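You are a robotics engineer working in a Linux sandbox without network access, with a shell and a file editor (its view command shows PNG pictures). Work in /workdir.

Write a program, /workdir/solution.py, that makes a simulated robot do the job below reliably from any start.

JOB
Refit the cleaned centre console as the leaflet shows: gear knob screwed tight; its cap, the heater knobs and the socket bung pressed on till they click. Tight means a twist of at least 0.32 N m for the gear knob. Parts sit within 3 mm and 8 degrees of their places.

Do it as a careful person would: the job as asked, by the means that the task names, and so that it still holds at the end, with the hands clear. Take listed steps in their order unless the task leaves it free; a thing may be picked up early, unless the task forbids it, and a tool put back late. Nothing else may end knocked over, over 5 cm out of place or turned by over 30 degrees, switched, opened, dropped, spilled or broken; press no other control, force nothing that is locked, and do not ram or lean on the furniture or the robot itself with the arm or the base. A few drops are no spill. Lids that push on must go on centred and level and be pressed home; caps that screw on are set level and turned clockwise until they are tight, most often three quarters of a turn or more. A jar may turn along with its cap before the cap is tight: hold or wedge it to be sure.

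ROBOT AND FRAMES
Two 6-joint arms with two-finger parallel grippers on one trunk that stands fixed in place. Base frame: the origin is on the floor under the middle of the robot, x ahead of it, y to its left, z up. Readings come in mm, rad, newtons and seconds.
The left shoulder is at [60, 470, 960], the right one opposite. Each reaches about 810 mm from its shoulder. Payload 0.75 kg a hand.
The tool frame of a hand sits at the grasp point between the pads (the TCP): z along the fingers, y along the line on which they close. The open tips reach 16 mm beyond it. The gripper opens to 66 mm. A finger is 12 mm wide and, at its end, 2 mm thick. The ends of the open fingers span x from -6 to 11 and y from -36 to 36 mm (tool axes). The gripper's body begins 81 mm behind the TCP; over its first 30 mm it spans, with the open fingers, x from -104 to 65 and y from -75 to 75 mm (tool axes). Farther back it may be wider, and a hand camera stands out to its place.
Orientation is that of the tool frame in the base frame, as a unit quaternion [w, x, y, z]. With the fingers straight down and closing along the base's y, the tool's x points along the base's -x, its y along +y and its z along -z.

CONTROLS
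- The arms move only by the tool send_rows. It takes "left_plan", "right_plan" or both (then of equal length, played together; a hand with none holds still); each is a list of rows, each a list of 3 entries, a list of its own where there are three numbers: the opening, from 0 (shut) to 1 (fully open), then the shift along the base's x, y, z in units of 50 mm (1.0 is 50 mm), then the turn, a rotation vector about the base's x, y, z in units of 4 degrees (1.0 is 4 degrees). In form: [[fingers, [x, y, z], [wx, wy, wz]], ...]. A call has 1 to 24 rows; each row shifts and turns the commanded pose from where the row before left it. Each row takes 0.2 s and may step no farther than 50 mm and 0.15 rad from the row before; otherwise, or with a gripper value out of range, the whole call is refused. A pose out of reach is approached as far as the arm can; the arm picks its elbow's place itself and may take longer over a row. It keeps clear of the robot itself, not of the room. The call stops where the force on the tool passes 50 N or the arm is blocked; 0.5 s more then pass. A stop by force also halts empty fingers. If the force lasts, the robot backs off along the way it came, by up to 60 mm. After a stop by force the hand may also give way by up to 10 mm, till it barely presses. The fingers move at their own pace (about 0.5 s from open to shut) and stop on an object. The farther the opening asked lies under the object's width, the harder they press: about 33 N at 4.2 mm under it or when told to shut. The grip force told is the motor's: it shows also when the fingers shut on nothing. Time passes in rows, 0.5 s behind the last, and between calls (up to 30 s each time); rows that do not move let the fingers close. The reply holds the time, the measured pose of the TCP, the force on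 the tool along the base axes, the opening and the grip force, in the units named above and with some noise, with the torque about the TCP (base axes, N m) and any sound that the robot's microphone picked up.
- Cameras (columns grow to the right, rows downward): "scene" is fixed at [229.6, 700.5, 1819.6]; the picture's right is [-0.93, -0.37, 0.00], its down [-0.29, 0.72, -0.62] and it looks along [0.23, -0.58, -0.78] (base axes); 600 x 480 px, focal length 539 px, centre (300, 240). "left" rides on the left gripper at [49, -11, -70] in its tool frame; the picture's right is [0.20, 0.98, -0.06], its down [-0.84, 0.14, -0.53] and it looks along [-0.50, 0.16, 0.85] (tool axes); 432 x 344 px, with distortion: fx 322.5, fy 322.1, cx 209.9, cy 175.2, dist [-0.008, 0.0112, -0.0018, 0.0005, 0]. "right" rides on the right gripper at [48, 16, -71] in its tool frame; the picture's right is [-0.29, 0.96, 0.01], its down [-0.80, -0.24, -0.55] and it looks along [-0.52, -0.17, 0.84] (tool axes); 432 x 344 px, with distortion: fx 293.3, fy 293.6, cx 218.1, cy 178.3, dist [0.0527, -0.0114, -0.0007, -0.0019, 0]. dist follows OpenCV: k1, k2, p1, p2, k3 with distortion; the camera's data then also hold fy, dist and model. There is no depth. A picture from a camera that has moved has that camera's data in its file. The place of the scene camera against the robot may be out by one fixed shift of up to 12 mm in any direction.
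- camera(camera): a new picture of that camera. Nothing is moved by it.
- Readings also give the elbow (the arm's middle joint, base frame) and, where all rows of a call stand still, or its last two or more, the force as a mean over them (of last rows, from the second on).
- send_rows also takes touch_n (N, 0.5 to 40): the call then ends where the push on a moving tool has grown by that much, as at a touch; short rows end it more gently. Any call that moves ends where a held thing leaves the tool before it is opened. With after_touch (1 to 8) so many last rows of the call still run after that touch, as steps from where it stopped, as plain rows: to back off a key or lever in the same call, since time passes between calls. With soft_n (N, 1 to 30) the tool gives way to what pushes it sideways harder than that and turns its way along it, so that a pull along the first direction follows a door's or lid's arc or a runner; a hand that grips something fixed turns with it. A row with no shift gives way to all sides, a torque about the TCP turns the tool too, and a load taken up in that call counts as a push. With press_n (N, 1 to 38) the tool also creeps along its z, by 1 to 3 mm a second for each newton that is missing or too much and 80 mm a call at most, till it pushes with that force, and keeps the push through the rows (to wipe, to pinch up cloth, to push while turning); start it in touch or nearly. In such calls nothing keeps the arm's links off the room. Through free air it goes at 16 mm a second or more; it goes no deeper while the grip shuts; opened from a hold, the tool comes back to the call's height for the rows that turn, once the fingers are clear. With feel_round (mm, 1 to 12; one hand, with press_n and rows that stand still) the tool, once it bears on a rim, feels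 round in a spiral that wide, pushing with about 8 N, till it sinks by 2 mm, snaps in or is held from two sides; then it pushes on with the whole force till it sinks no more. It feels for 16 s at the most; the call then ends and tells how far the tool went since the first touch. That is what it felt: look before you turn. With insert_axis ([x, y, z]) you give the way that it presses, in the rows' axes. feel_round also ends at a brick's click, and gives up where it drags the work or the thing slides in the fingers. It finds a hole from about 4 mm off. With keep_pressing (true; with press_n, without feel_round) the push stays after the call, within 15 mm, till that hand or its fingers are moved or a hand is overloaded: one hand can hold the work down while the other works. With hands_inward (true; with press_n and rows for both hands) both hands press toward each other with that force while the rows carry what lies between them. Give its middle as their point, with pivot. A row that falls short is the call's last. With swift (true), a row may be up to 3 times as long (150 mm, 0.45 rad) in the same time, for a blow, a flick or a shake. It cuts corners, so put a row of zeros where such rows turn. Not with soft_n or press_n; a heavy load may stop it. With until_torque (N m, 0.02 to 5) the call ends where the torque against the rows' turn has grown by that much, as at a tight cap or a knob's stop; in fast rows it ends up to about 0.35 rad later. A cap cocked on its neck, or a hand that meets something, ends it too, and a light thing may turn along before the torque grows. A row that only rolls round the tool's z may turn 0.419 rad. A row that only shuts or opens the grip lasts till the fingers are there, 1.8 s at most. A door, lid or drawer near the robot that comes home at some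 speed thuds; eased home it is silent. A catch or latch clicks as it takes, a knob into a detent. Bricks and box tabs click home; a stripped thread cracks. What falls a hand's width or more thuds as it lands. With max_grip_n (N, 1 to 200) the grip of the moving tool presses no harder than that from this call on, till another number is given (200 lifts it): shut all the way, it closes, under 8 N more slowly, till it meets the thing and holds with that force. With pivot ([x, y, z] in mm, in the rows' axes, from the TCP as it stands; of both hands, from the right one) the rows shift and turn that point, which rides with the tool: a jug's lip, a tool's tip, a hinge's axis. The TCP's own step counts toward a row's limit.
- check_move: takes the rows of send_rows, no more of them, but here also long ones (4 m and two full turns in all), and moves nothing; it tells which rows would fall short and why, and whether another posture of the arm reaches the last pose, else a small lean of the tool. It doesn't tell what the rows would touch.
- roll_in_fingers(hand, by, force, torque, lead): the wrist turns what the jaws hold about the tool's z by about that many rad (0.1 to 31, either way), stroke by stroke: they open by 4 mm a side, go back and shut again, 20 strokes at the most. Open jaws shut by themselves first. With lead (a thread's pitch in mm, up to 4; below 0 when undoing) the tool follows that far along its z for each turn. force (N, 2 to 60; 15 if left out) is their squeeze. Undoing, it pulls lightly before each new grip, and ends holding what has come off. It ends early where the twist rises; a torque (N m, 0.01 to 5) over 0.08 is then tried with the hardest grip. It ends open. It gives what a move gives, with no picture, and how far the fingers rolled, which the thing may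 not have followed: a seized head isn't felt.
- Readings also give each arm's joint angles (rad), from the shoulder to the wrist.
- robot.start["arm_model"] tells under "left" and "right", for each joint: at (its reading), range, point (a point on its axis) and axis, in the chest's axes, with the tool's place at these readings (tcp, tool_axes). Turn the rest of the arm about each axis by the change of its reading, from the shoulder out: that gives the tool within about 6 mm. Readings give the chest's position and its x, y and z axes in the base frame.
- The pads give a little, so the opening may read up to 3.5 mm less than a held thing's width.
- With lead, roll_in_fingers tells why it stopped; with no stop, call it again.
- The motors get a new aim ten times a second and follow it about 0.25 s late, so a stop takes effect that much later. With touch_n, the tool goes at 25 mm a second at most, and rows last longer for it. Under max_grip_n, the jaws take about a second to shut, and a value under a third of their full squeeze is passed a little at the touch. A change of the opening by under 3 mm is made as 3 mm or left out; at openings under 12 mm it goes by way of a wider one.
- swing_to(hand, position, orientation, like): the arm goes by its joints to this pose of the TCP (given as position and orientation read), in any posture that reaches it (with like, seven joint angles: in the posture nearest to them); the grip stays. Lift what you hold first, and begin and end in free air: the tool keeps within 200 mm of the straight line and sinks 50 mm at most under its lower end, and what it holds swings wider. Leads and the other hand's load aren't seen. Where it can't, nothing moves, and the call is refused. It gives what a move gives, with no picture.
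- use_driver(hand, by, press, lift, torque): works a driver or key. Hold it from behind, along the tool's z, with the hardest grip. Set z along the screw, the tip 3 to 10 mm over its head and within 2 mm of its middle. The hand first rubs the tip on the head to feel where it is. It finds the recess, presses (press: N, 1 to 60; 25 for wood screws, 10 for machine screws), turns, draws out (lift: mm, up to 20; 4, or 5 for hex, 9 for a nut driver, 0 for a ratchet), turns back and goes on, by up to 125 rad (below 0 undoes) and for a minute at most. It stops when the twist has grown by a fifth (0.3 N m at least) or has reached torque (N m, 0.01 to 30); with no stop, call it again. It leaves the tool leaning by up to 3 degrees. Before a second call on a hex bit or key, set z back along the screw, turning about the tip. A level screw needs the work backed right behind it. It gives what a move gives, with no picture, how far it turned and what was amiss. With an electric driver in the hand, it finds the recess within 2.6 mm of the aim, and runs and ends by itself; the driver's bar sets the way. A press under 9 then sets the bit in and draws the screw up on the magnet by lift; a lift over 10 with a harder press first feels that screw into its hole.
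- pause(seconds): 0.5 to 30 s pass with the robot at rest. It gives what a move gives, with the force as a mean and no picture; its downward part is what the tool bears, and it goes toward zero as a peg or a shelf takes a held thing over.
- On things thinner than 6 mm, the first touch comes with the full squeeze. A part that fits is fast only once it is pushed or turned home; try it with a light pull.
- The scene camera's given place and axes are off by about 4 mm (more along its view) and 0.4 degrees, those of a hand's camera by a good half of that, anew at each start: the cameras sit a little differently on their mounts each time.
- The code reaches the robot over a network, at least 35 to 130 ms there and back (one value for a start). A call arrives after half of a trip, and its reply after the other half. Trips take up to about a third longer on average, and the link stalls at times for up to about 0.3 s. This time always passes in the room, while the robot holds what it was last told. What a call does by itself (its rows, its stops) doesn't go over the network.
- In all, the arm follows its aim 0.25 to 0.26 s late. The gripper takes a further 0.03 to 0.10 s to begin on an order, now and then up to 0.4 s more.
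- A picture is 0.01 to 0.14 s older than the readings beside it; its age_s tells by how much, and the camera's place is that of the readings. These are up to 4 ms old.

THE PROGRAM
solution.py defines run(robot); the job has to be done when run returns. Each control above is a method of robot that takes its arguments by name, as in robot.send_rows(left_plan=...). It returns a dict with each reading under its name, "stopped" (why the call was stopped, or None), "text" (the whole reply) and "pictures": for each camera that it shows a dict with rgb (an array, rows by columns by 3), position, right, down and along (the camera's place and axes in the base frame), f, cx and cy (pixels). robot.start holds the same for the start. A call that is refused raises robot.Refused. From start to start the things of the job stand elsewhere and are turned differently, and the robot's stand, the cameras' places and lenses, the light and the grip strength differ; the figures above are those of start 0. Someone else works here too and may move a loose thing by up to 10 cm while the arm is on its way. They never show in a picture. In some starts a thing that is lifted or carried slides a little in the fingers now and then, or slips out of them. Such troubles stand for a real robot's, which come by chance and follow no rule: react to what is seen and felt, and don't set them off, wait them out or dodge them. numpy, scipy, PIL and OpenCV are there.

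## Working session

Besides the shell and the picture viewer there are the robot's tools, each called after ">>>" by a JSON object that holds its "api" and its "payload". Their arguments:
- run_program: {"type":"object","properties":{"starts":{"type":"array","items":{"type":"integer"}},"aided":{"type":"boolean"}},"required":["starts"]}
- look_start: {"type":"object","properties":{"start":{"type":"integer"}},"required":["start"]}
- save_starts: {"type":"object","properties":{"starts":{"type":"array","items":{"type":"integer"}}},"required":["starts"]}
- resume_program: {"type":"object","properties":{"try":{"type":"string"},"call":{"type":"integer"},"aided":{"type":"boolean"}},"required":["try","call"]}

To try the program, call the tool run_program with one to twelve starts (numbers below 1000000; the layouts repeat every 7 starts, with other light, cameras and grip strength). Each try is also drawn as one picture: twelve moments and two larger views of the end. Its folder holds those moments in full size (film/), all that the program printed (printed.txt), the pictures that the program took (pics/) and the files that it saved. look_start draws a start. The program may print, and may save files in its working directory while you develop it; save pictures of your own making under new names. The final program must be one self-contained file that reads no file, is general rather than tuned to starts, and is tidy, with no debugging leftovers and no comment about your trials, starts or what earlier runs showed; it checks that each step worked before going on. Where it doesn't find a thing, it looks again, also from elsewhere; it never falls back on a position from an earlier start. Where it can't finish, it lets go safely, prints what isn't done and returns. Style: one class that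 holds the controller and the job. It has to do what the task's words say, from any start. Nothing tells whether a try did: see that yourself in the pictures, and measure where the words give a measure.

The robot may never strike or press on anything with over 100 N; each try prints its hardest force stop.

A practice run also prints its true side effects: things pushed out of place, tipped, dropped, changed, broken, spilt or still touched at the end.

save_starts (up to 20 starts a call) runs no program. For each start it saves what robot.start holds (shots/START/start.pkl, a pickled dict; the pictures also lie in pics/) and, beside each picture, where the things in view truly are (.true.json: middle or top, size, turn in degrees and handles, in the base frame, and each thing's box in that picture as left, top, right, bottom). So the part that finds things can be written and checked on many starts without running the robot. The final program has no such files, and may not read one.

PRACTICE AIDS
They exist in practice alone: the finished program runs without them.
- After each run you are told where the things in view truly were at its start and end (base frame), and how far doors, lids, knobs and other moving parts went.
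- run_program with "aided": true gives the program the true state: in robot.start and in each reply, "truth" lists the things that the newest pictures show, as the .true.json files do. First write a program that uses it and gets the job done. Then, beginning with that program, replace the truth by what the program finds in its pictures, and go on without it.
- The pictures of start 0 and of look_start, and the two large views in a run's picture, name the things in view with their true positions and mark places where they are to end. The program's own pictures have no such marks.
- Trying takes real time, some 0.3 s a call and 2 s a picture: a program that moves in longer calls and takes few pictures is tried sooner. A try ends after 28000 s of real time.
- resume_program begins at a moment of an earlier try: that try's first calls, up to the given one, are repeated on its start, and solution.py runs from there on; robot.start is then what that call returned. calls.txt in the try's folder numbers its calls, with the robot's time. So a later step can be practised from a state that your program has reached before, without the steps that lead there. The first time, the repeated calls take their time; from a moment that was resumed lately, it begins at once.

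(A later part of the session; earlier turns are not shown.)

```bash
cd /workdir && wc -l src/* && cat src/a_math.py src/b_shapes.py src/c_vision.py
```

```text
  117 src/a_math.py
  160 src/b_shapes.py
  257 src/c_vision.py
  141 src/d_things.py
  138 src/e_arm.py
  234 src/k_control.py
  171 src/l_look.py
   81 src/m_plan.py
  216 src/n_survey.py
  326 src/o_work.py
 1841 total
import functools
import itertools
from types import SimpleNamespace as Record

import cv2
import numpy as np
from scipy.optimize import linear_sum_assignment
from scipy.spatial import ConvexHull
from scipy.spatial.transform import Rotation

# ---------------------------------------------------------------- poses (4 x 4, mm and rad)

DEG = np.pi / 180
UP = np.array([0.0, 0.0, 1.0])
FINGERS_DOWN = np.diag([-1.0, 1.0, -1.0, 1.0])
norm = np.linalg.norm


def shift(x=0.0, y=0.0, z=0.0):
    pose = np.eye(4)
    pose[:3, 3] = x, y, z
    return pose


def turn_z(angle):
    c, s = np.cos(angle), np.sin(angle)
    return np.array([[c, -s, 0, 0], [s, c, 0, 0], [0, 0, 1, 0], [0, 0, 0, 1.0]])


def turn_y(angle):
    c, s = np.cos(angle), np.sin(angle)
    return np.array([[c, 0, s, 0], [0, 1, 0, 0], [-s, 0, c, 0], [0, 0, 0, 1.0]])


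def as_pose(step):
    """The pose given by a shift and a rotation vector."""
    pose = shift(*step[:3])
    pose[:3, :3] = cv2.Rodrigues(np.array(step[3:6], float))[0]
    return pose


def as_step(pose):
    """The shift and the rotation vector of a pose."""
    m = pose[:3, :3]
    axis = np.array([m[2, 1] - m[1, 2], m[0, 2] - m[2, 0], m[1, 0] - m[0, 1]]) / 2
    sine, cosine = norm(axis), (np.trace(m) - 1) / 2
    if cosine < -0.9:
        return np.concatenate([pose[:3, 3], Rotation.from_matrix(m).as_rotvec()])
    return np.concatenate([pose[:3, 3], axis * (np.arctan2(sine, cosine) / sine if sine > 1e-9 else 1.0)])


def inverse(pose):
    back = np.eye(4)
    back[:3, :3] = pose[:3, :3].T
    back[:3, 3] = -pose[:3, 3] @ pose[:3, :3]
    return back


def carry(pose, points):
    return np.asarray(points, float) @ pose[:3, :3].T + pose[:3, 3]


def adjoint(pose):
    """Takes a small step in the pose's own frame to the same step in the outer frame."""
    m = np.zeros((6, 6))
    m[:3, :3] = m[3:, 3:] = pose[:3, :3]
    m[:3, 3:] = np.cross(pose[:3, 3], pose[:3, :3].T).T
    return m


def blend(first, second, share):
    """The pose that share of the straight way from the first to the second."""
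    return first @ as_pose(as_step(inverse(first) @ second) * share)


def yaw_of(pose):
    return np.arctan2(pose[1, 0] - pose[0, 1], pose[0, 0] + pose[1, 1])


def upright(pose):
    return shift(*pose[:3, 3]) @ turn_z(yaw_of(pose))


def lean_of(pose):
    return np.arccos(np.clip(pose[2, 2], -1, 1))


def wrap(angle, period=2 * np.pi):
    return (angle + period / 2) % period - period / 2


def unit(vectors):
    return vectors / np.maximum(norm(vectors, axis=-1, keepdims=True), 1e-9)


def spread(*sigmas):
    """Covariance from three deviations in mm and three in degrees."""
    return np.diag((np.array(sigmas, float) * [1, 1, 1, DEG, DEG, DEG]) ** 2)


def scatter(pose, covariance, count):
    """Poses that are strewn round a pose."""
    return [pose @ as_pose(step) for step in np.random.default_rng(0).multivariate_normal(np.zeros(6), covariance, count)]


def grid(middle, half, pitch):
    """Level points in a rectangle round a middle."""
    x, y = np.meshgrid(*(np.arange(-reach, reach + 0.1, pitch) for reach in half))
    return np.column_stack([x.ravel(), y.ravel(), 0 * x.ravel()]) + middle


def depth_inside(area, points):
    """How far points lie inside the hull of an area's points, seen from above."""
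    sides = ConvexHull(area[:, :2]).equations
    return -(points[:, :2] @ sides[:, :2].T + sides[:, 2]).max(1)


# ---------------------------------------------------------------- outlines
# An edge row holds a point, its tangent, the brighter side (1: left of the tangent, -1: right, 0: either)
# and a weight. Loops run anticlockwise seen from above, so their left is their inside.

def edge_rows(points, tangents, bright=0, weight=1.0):
    rows = np.empty((len(points), 8))
    rows[:, :3], rows[:, 3:6], rows[:, 6], rows[:, 7] = points, tangents, bright, weight
    return rows


def line(start, end, pitch=2.0, **style):
    start, end = np.array(start, float), np.array(end, float)
    count = max(2, round(norm(end - start) / pitch))
    return edge_rows(start + np.outer((np.arange(count) + 0.5) / count, end - start), unit(end - start), **style)


def polygon(corners, pitch, **style):
    return np.vstack([line((*start, 0), (*end, 0), pitch, **style) for start, end in zip(corners, corners[1:] + corners[:1])])


def circle(x, y, z, radius, count=40, **style):
    angle = (np.arange(count) + 0.5) * 2 * np.pi / count
    c, s = np.cos(angle), np.sin(angle)
    return edge_rows(np.column_stack([x + radius * c, y + radius * s, 0 * c + z]), np.column_stack([-s, c, 0 * c]), **style)


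def oblong(x, y, z, half_x, half_y, corner=0.0, pitch=2.0, **style):
    """A rectangle whose corners are rounded or, if they are small, left out."""
    a, b = half_x - corner, half_y - corner
    ends = (((half_x, -b), (half_x, b)), ((a, half_y), (-a, half_y)), ((-half_x, b), (-half_x, -b)), ((-a, -half_y), (a, -half_y)))
    rows = [line((*start, 0), (*end, 0), pitch, **style) for start, end in ends]
    if corner > 3:
        arcs = circle(0, 0, 0, corner, 4 * max(1, round(1.5 * corner / pitch)), **style)
        arcs[:, :2] += np.sign(arcs[:, :2]) * [a, b]
        rows.append(arcs)
    rows = np.vstack(rows)
    rows[:, :3] += x, y, z
    return rows


def outward(loop):
    return np.column_stack([loop[:, 4], -loop[:, 3], np.zeros(len(loop))])


def slant(loop, eye):
    """For each point of a level loop, how far the eye is outside it for each mm that it is above."""
    sight = eye - loop[:, :3]
    return (sight * outward(loop)).sum(1) / np.maximum(sight[:, 2], 1e-3)


def rod_sides(x, y, low, high, radius, eye, **style):
    """The two sides of an upright cylinder as seen from the eye."""
    towards = np.arctan2(eye[1] - y, eye[0] - x)
    half = np.arccos(min(radius / max(np.hypot(eye[0] - x, eye[1] - y), 1e-6), 1))
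    (x0, y0), (x1, y1) = ((x + radius * np.cos(a), y + radius * np.sin(a)) for a in (towards + half, towards - half))
    return np.vstack([line((x0, y0, low), (x0, y0, high), **style), line((x1, y1, high), (x1, y1, low), **style)])


def finger_outline(gap):
    """The outline of both fingers in the tool's frame, as the hand's camera sees it."""
    lines = (((-14.5, 3.46, -20), (-3.15, 0.33, 12)), ((-0.95, -0.07, 16), (5.25, -0.07, 16)),
             ((8.66, 3.25, 13), (13.53, 13.74, -11)))
    return np.vstack([line(*((x, side * (gap / 2 + y), z) for x, y, z in ends), pitch=1.2, bright=side)
                      for side in (-1, 1) for ends in lines])


def finger_hulls(gap):
    """Convex pieces in the tool's frame that cover the fingers and their feet."""
    finger = [(-1.73, 0, 16), (8.05, 0, 16), (8.05, 1.95, 16), (-1.73, 1.95, 16), (-31, 8, -66), (-31, 38, -66),
              (19, 5.2, -38), (19, 25.6, -38), (19, 8, -66), (19, 38, -66)]
    foot = [(x, y, z) for x, z in ((14, -28), (22, -33), (26, -43), (26, -62), (0, -62)) for y in (6.5, 30)]
    return [(np.array(piece, float) + [0, gap / 2, 0]) * [1, side, 1] for side in (-1, 1) for piece in (finger, foot)]


def make_solid(half_x, half_y, *profile):
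    """A profile of (radius, height, shade of the next face) swept round a rectangle, which may be a point.

    The profile runs outward along the bottom, up the outside and inward over the top.
    """
    table = np.array(profile, float)
    corners, shade = table[:, :2], table[:-1, 2]
    run = unit(np.diff(corners, axis=0))
    if half_x:
        ring = oblong(0, 0, 0, half_x, half_y, min(half_x / 6, 2), (half_x + half_y) / 11)
    else:
        ring = circle(0, 0, 0, 0)
    section = np.zeros((260, 260), np.uint8)
    cv2.fillPoly(section, [np.rint((np.where(corners == 0, [-2, 0], corners) + 2) * 64).astype(np.int32)], 1, shift=4)
    return Record(core=np.array([half_x, half_y], float), corners=corners, shade=shade, ring=ring,
                  normals=np.column_stack([run[:, 1], -run[:, 0]]), section=cv2.erode(section, np.ones((3, 3))))


def swept(solid, corners):
    """Points all round a solid for each (radius, height)."""
    return solid.ring[:, :3] + corners[:, None, :1] * outward(solid.ring) + corners[:, None, 1:] * UP


def pierces(solid, points, directions):
    """Whether rays from points pass through a solid."""
    path = points[:, None] + np.geomspace(0.8, 70, 22)[:, None] * directions[:, None]
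    radius = norm(np.maximum(np.abs(path[..., :2]) - solid.core, 0), axis=-1)
    cell = np.clip(np.rint((np.stack([path[..., 2], radius]) + 2) * 4), 0, 259).astype(int)
    return solid.section[cell[0], cell[1]].any(1)


def solid_rings(solid, eye):
    """The level edges of a solid that show from the eye: rims, creases and changes of shade."""
    points = swept(solid, solid.corners[1:-1])
    sight = unit(eye - points)
    sight = np.stack([(sight * outward(solid.ring)).sum(-1), sight[..., 2]], -1)
    lower, upper = solid.normals[:-1, None], solid.normals[1:, None]
    lower_shows, upper_shows = (sight * lower).sum(-1), (sight * upper).sum(-1)
    bend = np.arctan2(lower[..., 0] * upper[..., 1] - lower[..., 1] * upper[..., 0], (lower * upper).sum(-1))
    step = np.diff(solid.shade)[:, None]
    rim = (lower_shows * upper_shows < 0) & (bend > 0)
    both = np.minimum(lower_shows, upper_shows) > 0.12
    painted = both & (np.abs(step) > 0.2)
    crease = both & ~painted & (np.abs(bend) > 40 * DEG)
    rows = np.empty(points.shape[:2] + (8,))
    rows[..., :3], rows[..., 3:6] = points, solid.ring[:, 3:6]
    rows[..., 6] = np.sign(np.where(rim, upper_shows, np.where(painted, step, upper[..., 1] - lower[..., 1])))
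    rows[..., 7] = np.where(crease, 0.3 * np.abs(bend), 1.0)
    shade = np.where(upper_shows > 0, solid.shade[1:, None], solid.shade[:-1, None])
    return rows[painted | crease], rows[rim], shade[rim]


def solid_sides(solid, eye):
    """The outline of a solid's flanks, with the solid to the left, and their shades."""
    rows, shades = [np.empty((0, 8))], []
    for low, high, (out, up), shade in zip(solid.corners, solid.corners[1:], solid.normals, solid.shade):
        if out < 0.3 or high[1] - low[1] < 3:
            continue
        for signs in ((1, 1), (-1, 1), (-1, -1), (1, -1)) if solid.core[0] else ((0, 0),):
            x, y = solid.core * signs
            cosine = (low[0] - up * (eye[2] - low[1]) / out) / max(np.hypot(eye[0] - x, eye[1] - y), 1e-6)
            for side in (1, -1) if abs(cosine) < 1 else ():
                angle = np.arctan2(eye[1] - y, eye[0] - x) + side * np.arccos(cosine)
                c, s = np.cos(angle), np.sin(angle)
                if c * signs[0] >= 0 and s * signs[1] >= 0:
                    rows.append(line(*((x + r * c, y + r * s, z) for r, z in (low, high)[::side]), pitch=2.5))
                    shades += [shade] * len(rows[-1])
    return np.vstack(rows), shades


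def solids_outline(solids, eye):
    """All edges of a part that show from the eye."""
    rows = []
    for solid in solids:
        inner, rims, rim_shades = solid_rings(solid, eye)
        sides, side_shades = solid_sides(solid, eye)
        outer, dark = np.vstack([rims, sides]), np.concatenate([rim_shades, side_shades]) < 0.25
        backed = pierces(solid, outer[:, :3], unit(outer[:, :3] - eye))
        outer[:, 6] *= np.where(backed, 1, -1.0 * dark)
        outer[:, 7] *= np.where(backed & dark, 0.4, 1)
        rows += [inner, outer]
    rows = np.vstack(rows)
    sight = unit(eye - rows[:, :3])
    return rows[~np.any([pierces(solid, rows[:, :3], sight) for solid in solids], axis=0)]


# ---------------------------------------------------------------- pictures and edge fitting

def make_view(picture):
    """A picture freed of its lens's distortion, with its stated pose and a mask of the pixels that may be used."""
    left, _, right = np.linalg.svd(np.array([picture["right"], picture["down"], picture["along"]], float).T)
    pose = shift(*picture["position"])
    pose[:3, :3] = left @ right
    focal = np.array([picture["f"], picture.get("fy", picture["f"])], float)
    centre = np.array([picture["cx"], picture["cy"]], float) - 0.5
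    matrix = np.array([[focal[0], 0, centre[0]], [0, focal[1], centre[1]], [0, 0, 1]])
    rgb = np.asarray(picture["rgb"], np.float32)
    source = cv2.initUndistortRectifyMap(matrix, np.array(picture.get("dist", np.zeros(5)), float), None, matrix,
                                         rgb.shape[1::-1], cv2.CV_32FC1)
    free = cv2.remap(np.ones(rgb.shape[:2], np.uint8), *source, cv2.INTER_NEAREST)
    rgb = np.clip(cv2.remap(rgb, *source, cv2.INTER_CUBIC, borderMode=cv2.BORDER_REPLICATE), 0, 255)
    return Record(rgb=rgb.astype(np.uint8), soft=cv2.GaussianBlur(rgb, (0, 0), 0.7), stated=pose, pose=pose, focal=focal,
                  centre=centre, free=cv2.erode(free, np.ones((5, 5)), borderValue=0), slopes={}, range=np.inf)


def project(view, points):
    """Pixels of points given in the camera's frame; those behind it land far outside."""
    return np.clip(points[..., :2] / np.maximum(points[..., 2:], 1e-3) * view.focal + view.centre, -2e4, 2e4)


def rays(view, pixels):
    """Unit lines of sight of pixels, in the camera's frame."""
    return unit(np.pad((np.array(pixels) - view.centre) / view.focal, ((0, 0), (0, 1)), constant_values=1))


def sample(image, pixels):
    """Values of an image between its pixels."""
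    flat = np.asarray(pixels, np.float32).reshape(-1, 2)
    padded = np.zeros((-(-max(len(flat), 1) // 512) * 512, 2), np.float32)
    padded[:len(flat)] = flat
    values = cv2.remap(image, padded.reshape(-1, 512, 2), None, cv2.INTER_LINEAR, borderMode=cv2.BORDER_REPLICATE)
    return values.reshape(len(padded), -1)[:len(flat)].reshape(np.shape(pixels)[:-1] + image.shape[2:])


def cells(view, pixels):
    """Rows and columns of pixels; those outside the picture go to its border."""
    return tuple(np.clip(pixels[..., 1 - axis] + 0.5, 0, view.free.shape[axis] - 1).astype(int) for axis in (0, 1))


def usable(view, pixels, free=None):
    """Which pixels lie in the picture and are not masked."""
    return (view.free if free is None else free)[cells(view, pixels)] > 0


def blot(view, mask, points, margin, value=0):
    """Paints the hull of points (camera frame), widened by a margin in pixels, into a mask."""
    points = points[points[:, 2] > 3]
    if len(points) > 2:
        hull = cv2.convexHull(np.rint(project(view, points)).astype(np.int32))
        cv2.fillConvexPoly(mask, hull, value)
        if margin >= 1:
            cv2.polylines(mask, [hull], True, value, int(2 * margin))


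def edge_pixels(view, pose, edges):
    """Pixels and picture normals of edges: rows of point, tangent, bright side and weight."""
    points = carry(pose, edges[:, :3])
    pixels = project(view, points)
    along = unit(project(view, points + 0.05 * edges[:, 3:6] @ pose[:3, :3].T) - pixels)
    pixels[points[:, 2] < 10] = -1e4
    return pixels, np.column_stack([along[:, 1], -along[:, 0]])


def edge_candidates(view, pixels, normals, bright, reach):
    """Offsets along each normal of the three clearest steps in colour, and how clear they are (0 to 1)."""
    pitch = 0.5 if reach < 6 else 1.0
    offsets = np.arange(-reach - 2 * pitch, reach + 2.1 * pitch, pitch)
    line = pixels[:, None] + offsets[:, None] * normals[:, None]
    side = 1.3 * normals[:, None, ::-1] * [1, -1]
    profile = (sample(view.soft, line) + sample(view.soft, line + side) + sample(view.soft, line - side)) / 3
    slope = (profile[:, 2:] - profile[:, :-2]) / (2 * pitch)
    size = np.sqrt((slope ** 2).mean(-1))
    size[slope.sum(-1) * bright[:, None] < 0] = 0
    before, middle, after = size[:, :-2], size[:, 1:-1], size[:, 2:]
    contrast = np.maximum(middle - 1.0, 0) / (profile[:, 2:-2].mean(-1) + 60)
    clear = np.where((middle >= before) & (middle > after), contrast / (contrast + 0.025), 0)
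    where = offsets[2:-2] + pitch * np.clip(0.5 * (before - after) / np.minimum(before - 2 * middle + after, -1e-6), -1, 1)
    best = np.argsort(-clear, axis=1)[:, :3]
    return np.take_along_axis(where, best, 1), np.take_along_axis(clear, best, 1)


def fit_edges(view, outline, pose, covariance, reaches=(6, 3, 2), expected=None, free=None):
    """Moves a model (pose: in the camera's frame) onto the picture's edges.

    outline(eye) gives its edges as seen from a point. The covariance, in the model's frame, holds
    it near the expected pose. Gives the pose, what the picture tells about it (info), how much of
    the outline was in view (seen) and the share of that which lies on edges (support).
    """
    expected = pose if expected is None else expected
    stiffness = np.linalg.inv(covariance + np.diag([1e-4] * 3 + [1e-8] * 3))
    result = Record(pose=pose, info=np.zeros((6, 6)), support=0.0, seen=0.0, count=0, strain=0.0)
    for reach in reaches:
        every = outline(inverse(pose)[:3, 3])
        pixels, normals = edge_pixels(view, pose, every)
        keep = usable(view, pixels, free)
        if keep.sum() < 8:
            return result
        edges, pixels, normals = every[keep], pixels[keep], normals[keep]
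        where, clear = edge_candidates(view, pixels, normals, edges[:, 6], reach)
        rank = clear * (clear / np.maximum(clear[:, :1], 1e-6)) ** 2
        index = np.arange(len(edges))
        for width in np.maximum(reach * np.array([0.7, 0.45, 0.3, 0.2]), 0.6):
            points = carry(pose, edges[:, :3])
            misses = where - ((project(view, points) - pixels) * normals).sum(1)[:, None]
            votes = rank / (1 + (misses / width) ** 2) ** 2
            pick = votes.argmax(1)
            miss, weight = misses[index, pick], votes[index, pick] * edges[:, 7] * 0.5
            across = normals * view.focal / points[:, 2:]
            pull = np.column_stack([across, -(across * points[:, :2]).sum(1) / points[:, 2]]) @ pose[:3, :3]
            jacobian = np.hstack([pull, np.cross(edges[:, :3], pull)])
            info = jacobian.T @ (jacobian * weight[:, None])
            away = as_step(inverse(expected) @ pose)
            pose = pose @ as_pose(np.linalg.solve(info + stiffness, jacobian.T @ (weight * miss) - stiffness @ away))
    on_edge = np.minimum(clear[index, pick] / 0.3, 1) * np.exp(-0.5 * (miss / 1.2) ** 2)
    return Record(pose=pose, info=info, support=np.average(on_edge, weights=edges[:, 7]),
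                  seen=edges[:, 7].sum() / every[:, 7].sum(), count=on_edge.sum(),
                  strain=np.sqrt(away @ stiffness @ away), edges=edges, miss=miss, on_edge=on_edge)


def slope_maps(view, width):
    """For eight directions, how near (percent) each pixel is to an edge that gets brighter that way; then for either way."""
    if width not in view.slopes:
        dx, dy = (cv2.Sobel(view.soft, cv2.CV_32F, *order, scale=1 / 8) for order in ((1, 0), (0, 1)))
        channel = (dx ** 2 + dy ** 2).argmax(-1)[..., None]
        size = np.sqrt((dx ** 2 + dy ** 2).mean(-1))
        angle = np.arctan2(np.take_along_axis(dy, channel, 2), np.take_along_axis(dx, channel, 2))[..., 0]
        contrast = np.maximum(size - 1.5, 0) / (view.soft.mean(-1) + 60)
        clear = contrast / (contrast + 0.02) * view.free
        disc = cv2.getStructuringElement(cv2.MORPH_ELLIPSE, (2 * width - 1,) * 2)
        maps = np.array([cv2.GaussianBlur(cv2.dilate(clear * np.maximum(np.cos(angle - k * np.pi / 4), 0) ** 4, disc),
                                          (0, 0), 0.5 * width) for k in range(8)], np.float32)
        either = np.maximum(maps, np.roll(maps, 4, 0))
        crossing = 0.5 * np.roll(either, 2, 0)
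        view.slopes[width] = np.rint(100 * np.concatenate([maps - crossing, either - crossing])).astype(np.int8)
    return view.slopes[width]


def match_edges(view, pixels, normals, edges, width, free=None):
    """For each row of pixels that the edges may have: how well they lie on the picture's, and how much of them is in view."""
    facing = normals * np.where(edges[:, 6:7] < 0, -1, 1)
    layer = np.rint(np.arctan2(facing[:, 1], facing[:, 0]) * 4 / np.pi).astype(int) % 8 + 8 * (edges[:, 6] == 0)
    rows, columns = cells(view, pixels)
    shown, weight = (view.free if free is None else free)[rows, columns], edges[:, 7] / edges[:, 7].sum()
    return (slope_maps(view, width)[layer, rows, columns] * shown) @ weight / 100, shown @ weight


def remembered(outline):
    """An outline that is worked out only once for all eyes in about the same direction."""
    cached = functools.cache(lambda direction: outline(400 * unit(np.array(direction))))
    return lambda eye: cached(tuple(np.rint(8 * unit(eye))))


def sweep(views, outline, rests, places, width):
    """How well a model matches the views at each of many places, in each of its rests (poses at the origin)."""
    total, seen = np.zeros((2, len(rests), len(places)))
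    tiles, outline = places[:, 0] // 120 + 100 * (places[:, 1] // 120), remembered(outline)
    for view in views:
        points = carry(inverse(view.pose), places)
        shown = usable(view, project(view, points)) & (norm(points, axis=1) < view.range)
        for tile, (index, rest) in itertools.product(np.unique(tiles[shown]), enumerate(rests)):
            inside = np.flatnonzero(shown & (tiles == tile))
            pose = inverse(view.pose) @ shift(*places[inside].mean(0)) @ rest
            edges, sharpness = outline(inverse(pose)[:3, 3]), min(view.focal[0] / norm(pose[:3, 3]), 1)
            edges = edges[::1 + len(edges) // 80]
            pixels = project(view, edges[:, :3] @ pose[:3, :3].T + points[inside, None])
            match, share = match_edges(view, pixels, edge_pixels(view, pose, edges)[1], edges, width)
            total[index, inside] += sharpness * match
            seen[index, inside] += sharpness * share
    return total / (seen + 0.15)


def best_places(views, outline, rests, places, width, count):
    """The few poses, well apart, at which a model matches the views best."""
    scores = sweep(views, outline, rests, places, width)
    poses = []
    for _ in range(count):
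        rest, place = np.unravel_index(scores.argmax(), scores.shape)
        poses.append(shift(*places[place]) @ rests[rest])
        scores[:, norm(places - places[place], axis=1) < 18] = -1
    return poses


def search_edges(view, outline, poses, radius, count=3, free=None):
    """Slides the outlines of some poses over the picture; gives the best few, swung about the camera to match."""
    width = 2 if radius < 25 else 3
    steps = np.arange(-(radius // width), radius // width + 1) * width
    shifts = np.array([s for s in itertools.product(steps, steps) if np.hypot(*s) <= radius], float)
    size = np.array(view.free.shape[::-1])
    found = []
    for pose in poses:
        edges = outline(inverse(pose)[:3, 3])
        pixels, normals = edge_pixels(view, pose, edges)
        near = np.flatnonzero(((pixels > -radius) & (pixels < size + radius)).all(1))
        if len(near) < 8:
            continue
        near = near[::1 + len(near) // 250]
        match, shown = match_edges(view, pixels[near] + shifts[:, None], normals[near], edges[near], width, free)
        scores = match - 0.2 * shown
        middle = np.clip(np.median(pixels[near], axis=0), 0, size)
        for _ in range(count):
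            best = scores.argmax()
            old, new = rays(view, [middle, middle + shifts[best]])
            found.append((scores[best], as_pose([0, 0, 0, *np.cross(old, new)]) @ pose))
            scores[norm(shifts - shifts[best], axis=1) < 3 * width] = -1
    return [pose for _, pose in sorted(found, key=lambda item: -item[0])[:count]]


def best_fit(view, outline, poses, covariance, radius, count=2, free=None, reaches=(8, 5, 3, 2)):
    """The best fit within a radius (pixels) of some poses, of which the first is the expected one."""
    starts = search_edges(view, outline, poses, radius, count, free) or poses[:1]
    return max((fit_edges(view, outline, start, covariance, reaches, poses[0], free) for start in starts),
               key=lambda fit: fit.count * fit.support)


def settled(view, pose, height):
    """A pose moved along the line of sight to a height, and how much larger the thing is if it stands there."""
    sight = pose[:3, 3] - view.pose[:3, 3]
    gain = (height - view.pose[2, 3]) / sight[2]
    return shift(*(gain - 1) * sight) @ pose, gain


def margins(view, places, masks):
    """For each mask, how many mm it reaches round each place; nought for those out of view."""
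    points = carry(inverse(view.pose), places)
    where, size = cells(view, project(view, points)), points[:, 2] / view.focal[0] * (norm(points, axis=1) < view.range)
    return np.array([cv2.distanceTransform(mask * view.free, cv2.DIST_L2, 3)[where] * size for mask in masks])


def busy(views, places, radius):
    """Which places show in some view, and in all of these have crossing edges within a radius."""
    shown, plain = np.zeros((2, len(places)), bool)
    for view in views:
        free, *calm = margins(view, places, [True, *(slope_maps(view, 2)[8:12] < 20)])
        shown |= free > 0
        plain |= np.maximum(calm[:2], calm[2:]).min(0) > radius
    return shown & ~plain


def tint(colours):
    """Hue as a complex number, whose length falls short of one only for nearly grey colours."""
    chroma = colours @ np.exp(2j * np.pi / 3 * np.arange(3))
    return chroma / np.maximum(np.abs(chroma), 0.22 * colours.max(-1) + 1e-6)


def colour_order(colours):
    """The indices of six colours in the order white, red, orange, yellow, green, blue."""
    colours = np.array(colours, float)
    white = (colours.min(1) ** 2 / colours.max(1)).argmax()
    hue = (np.angle(tint(colours / colours[white])) + 60 * DEG) % (2 * np.pi)
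    hue[white] = -1
    return np.argsort(hue)
```

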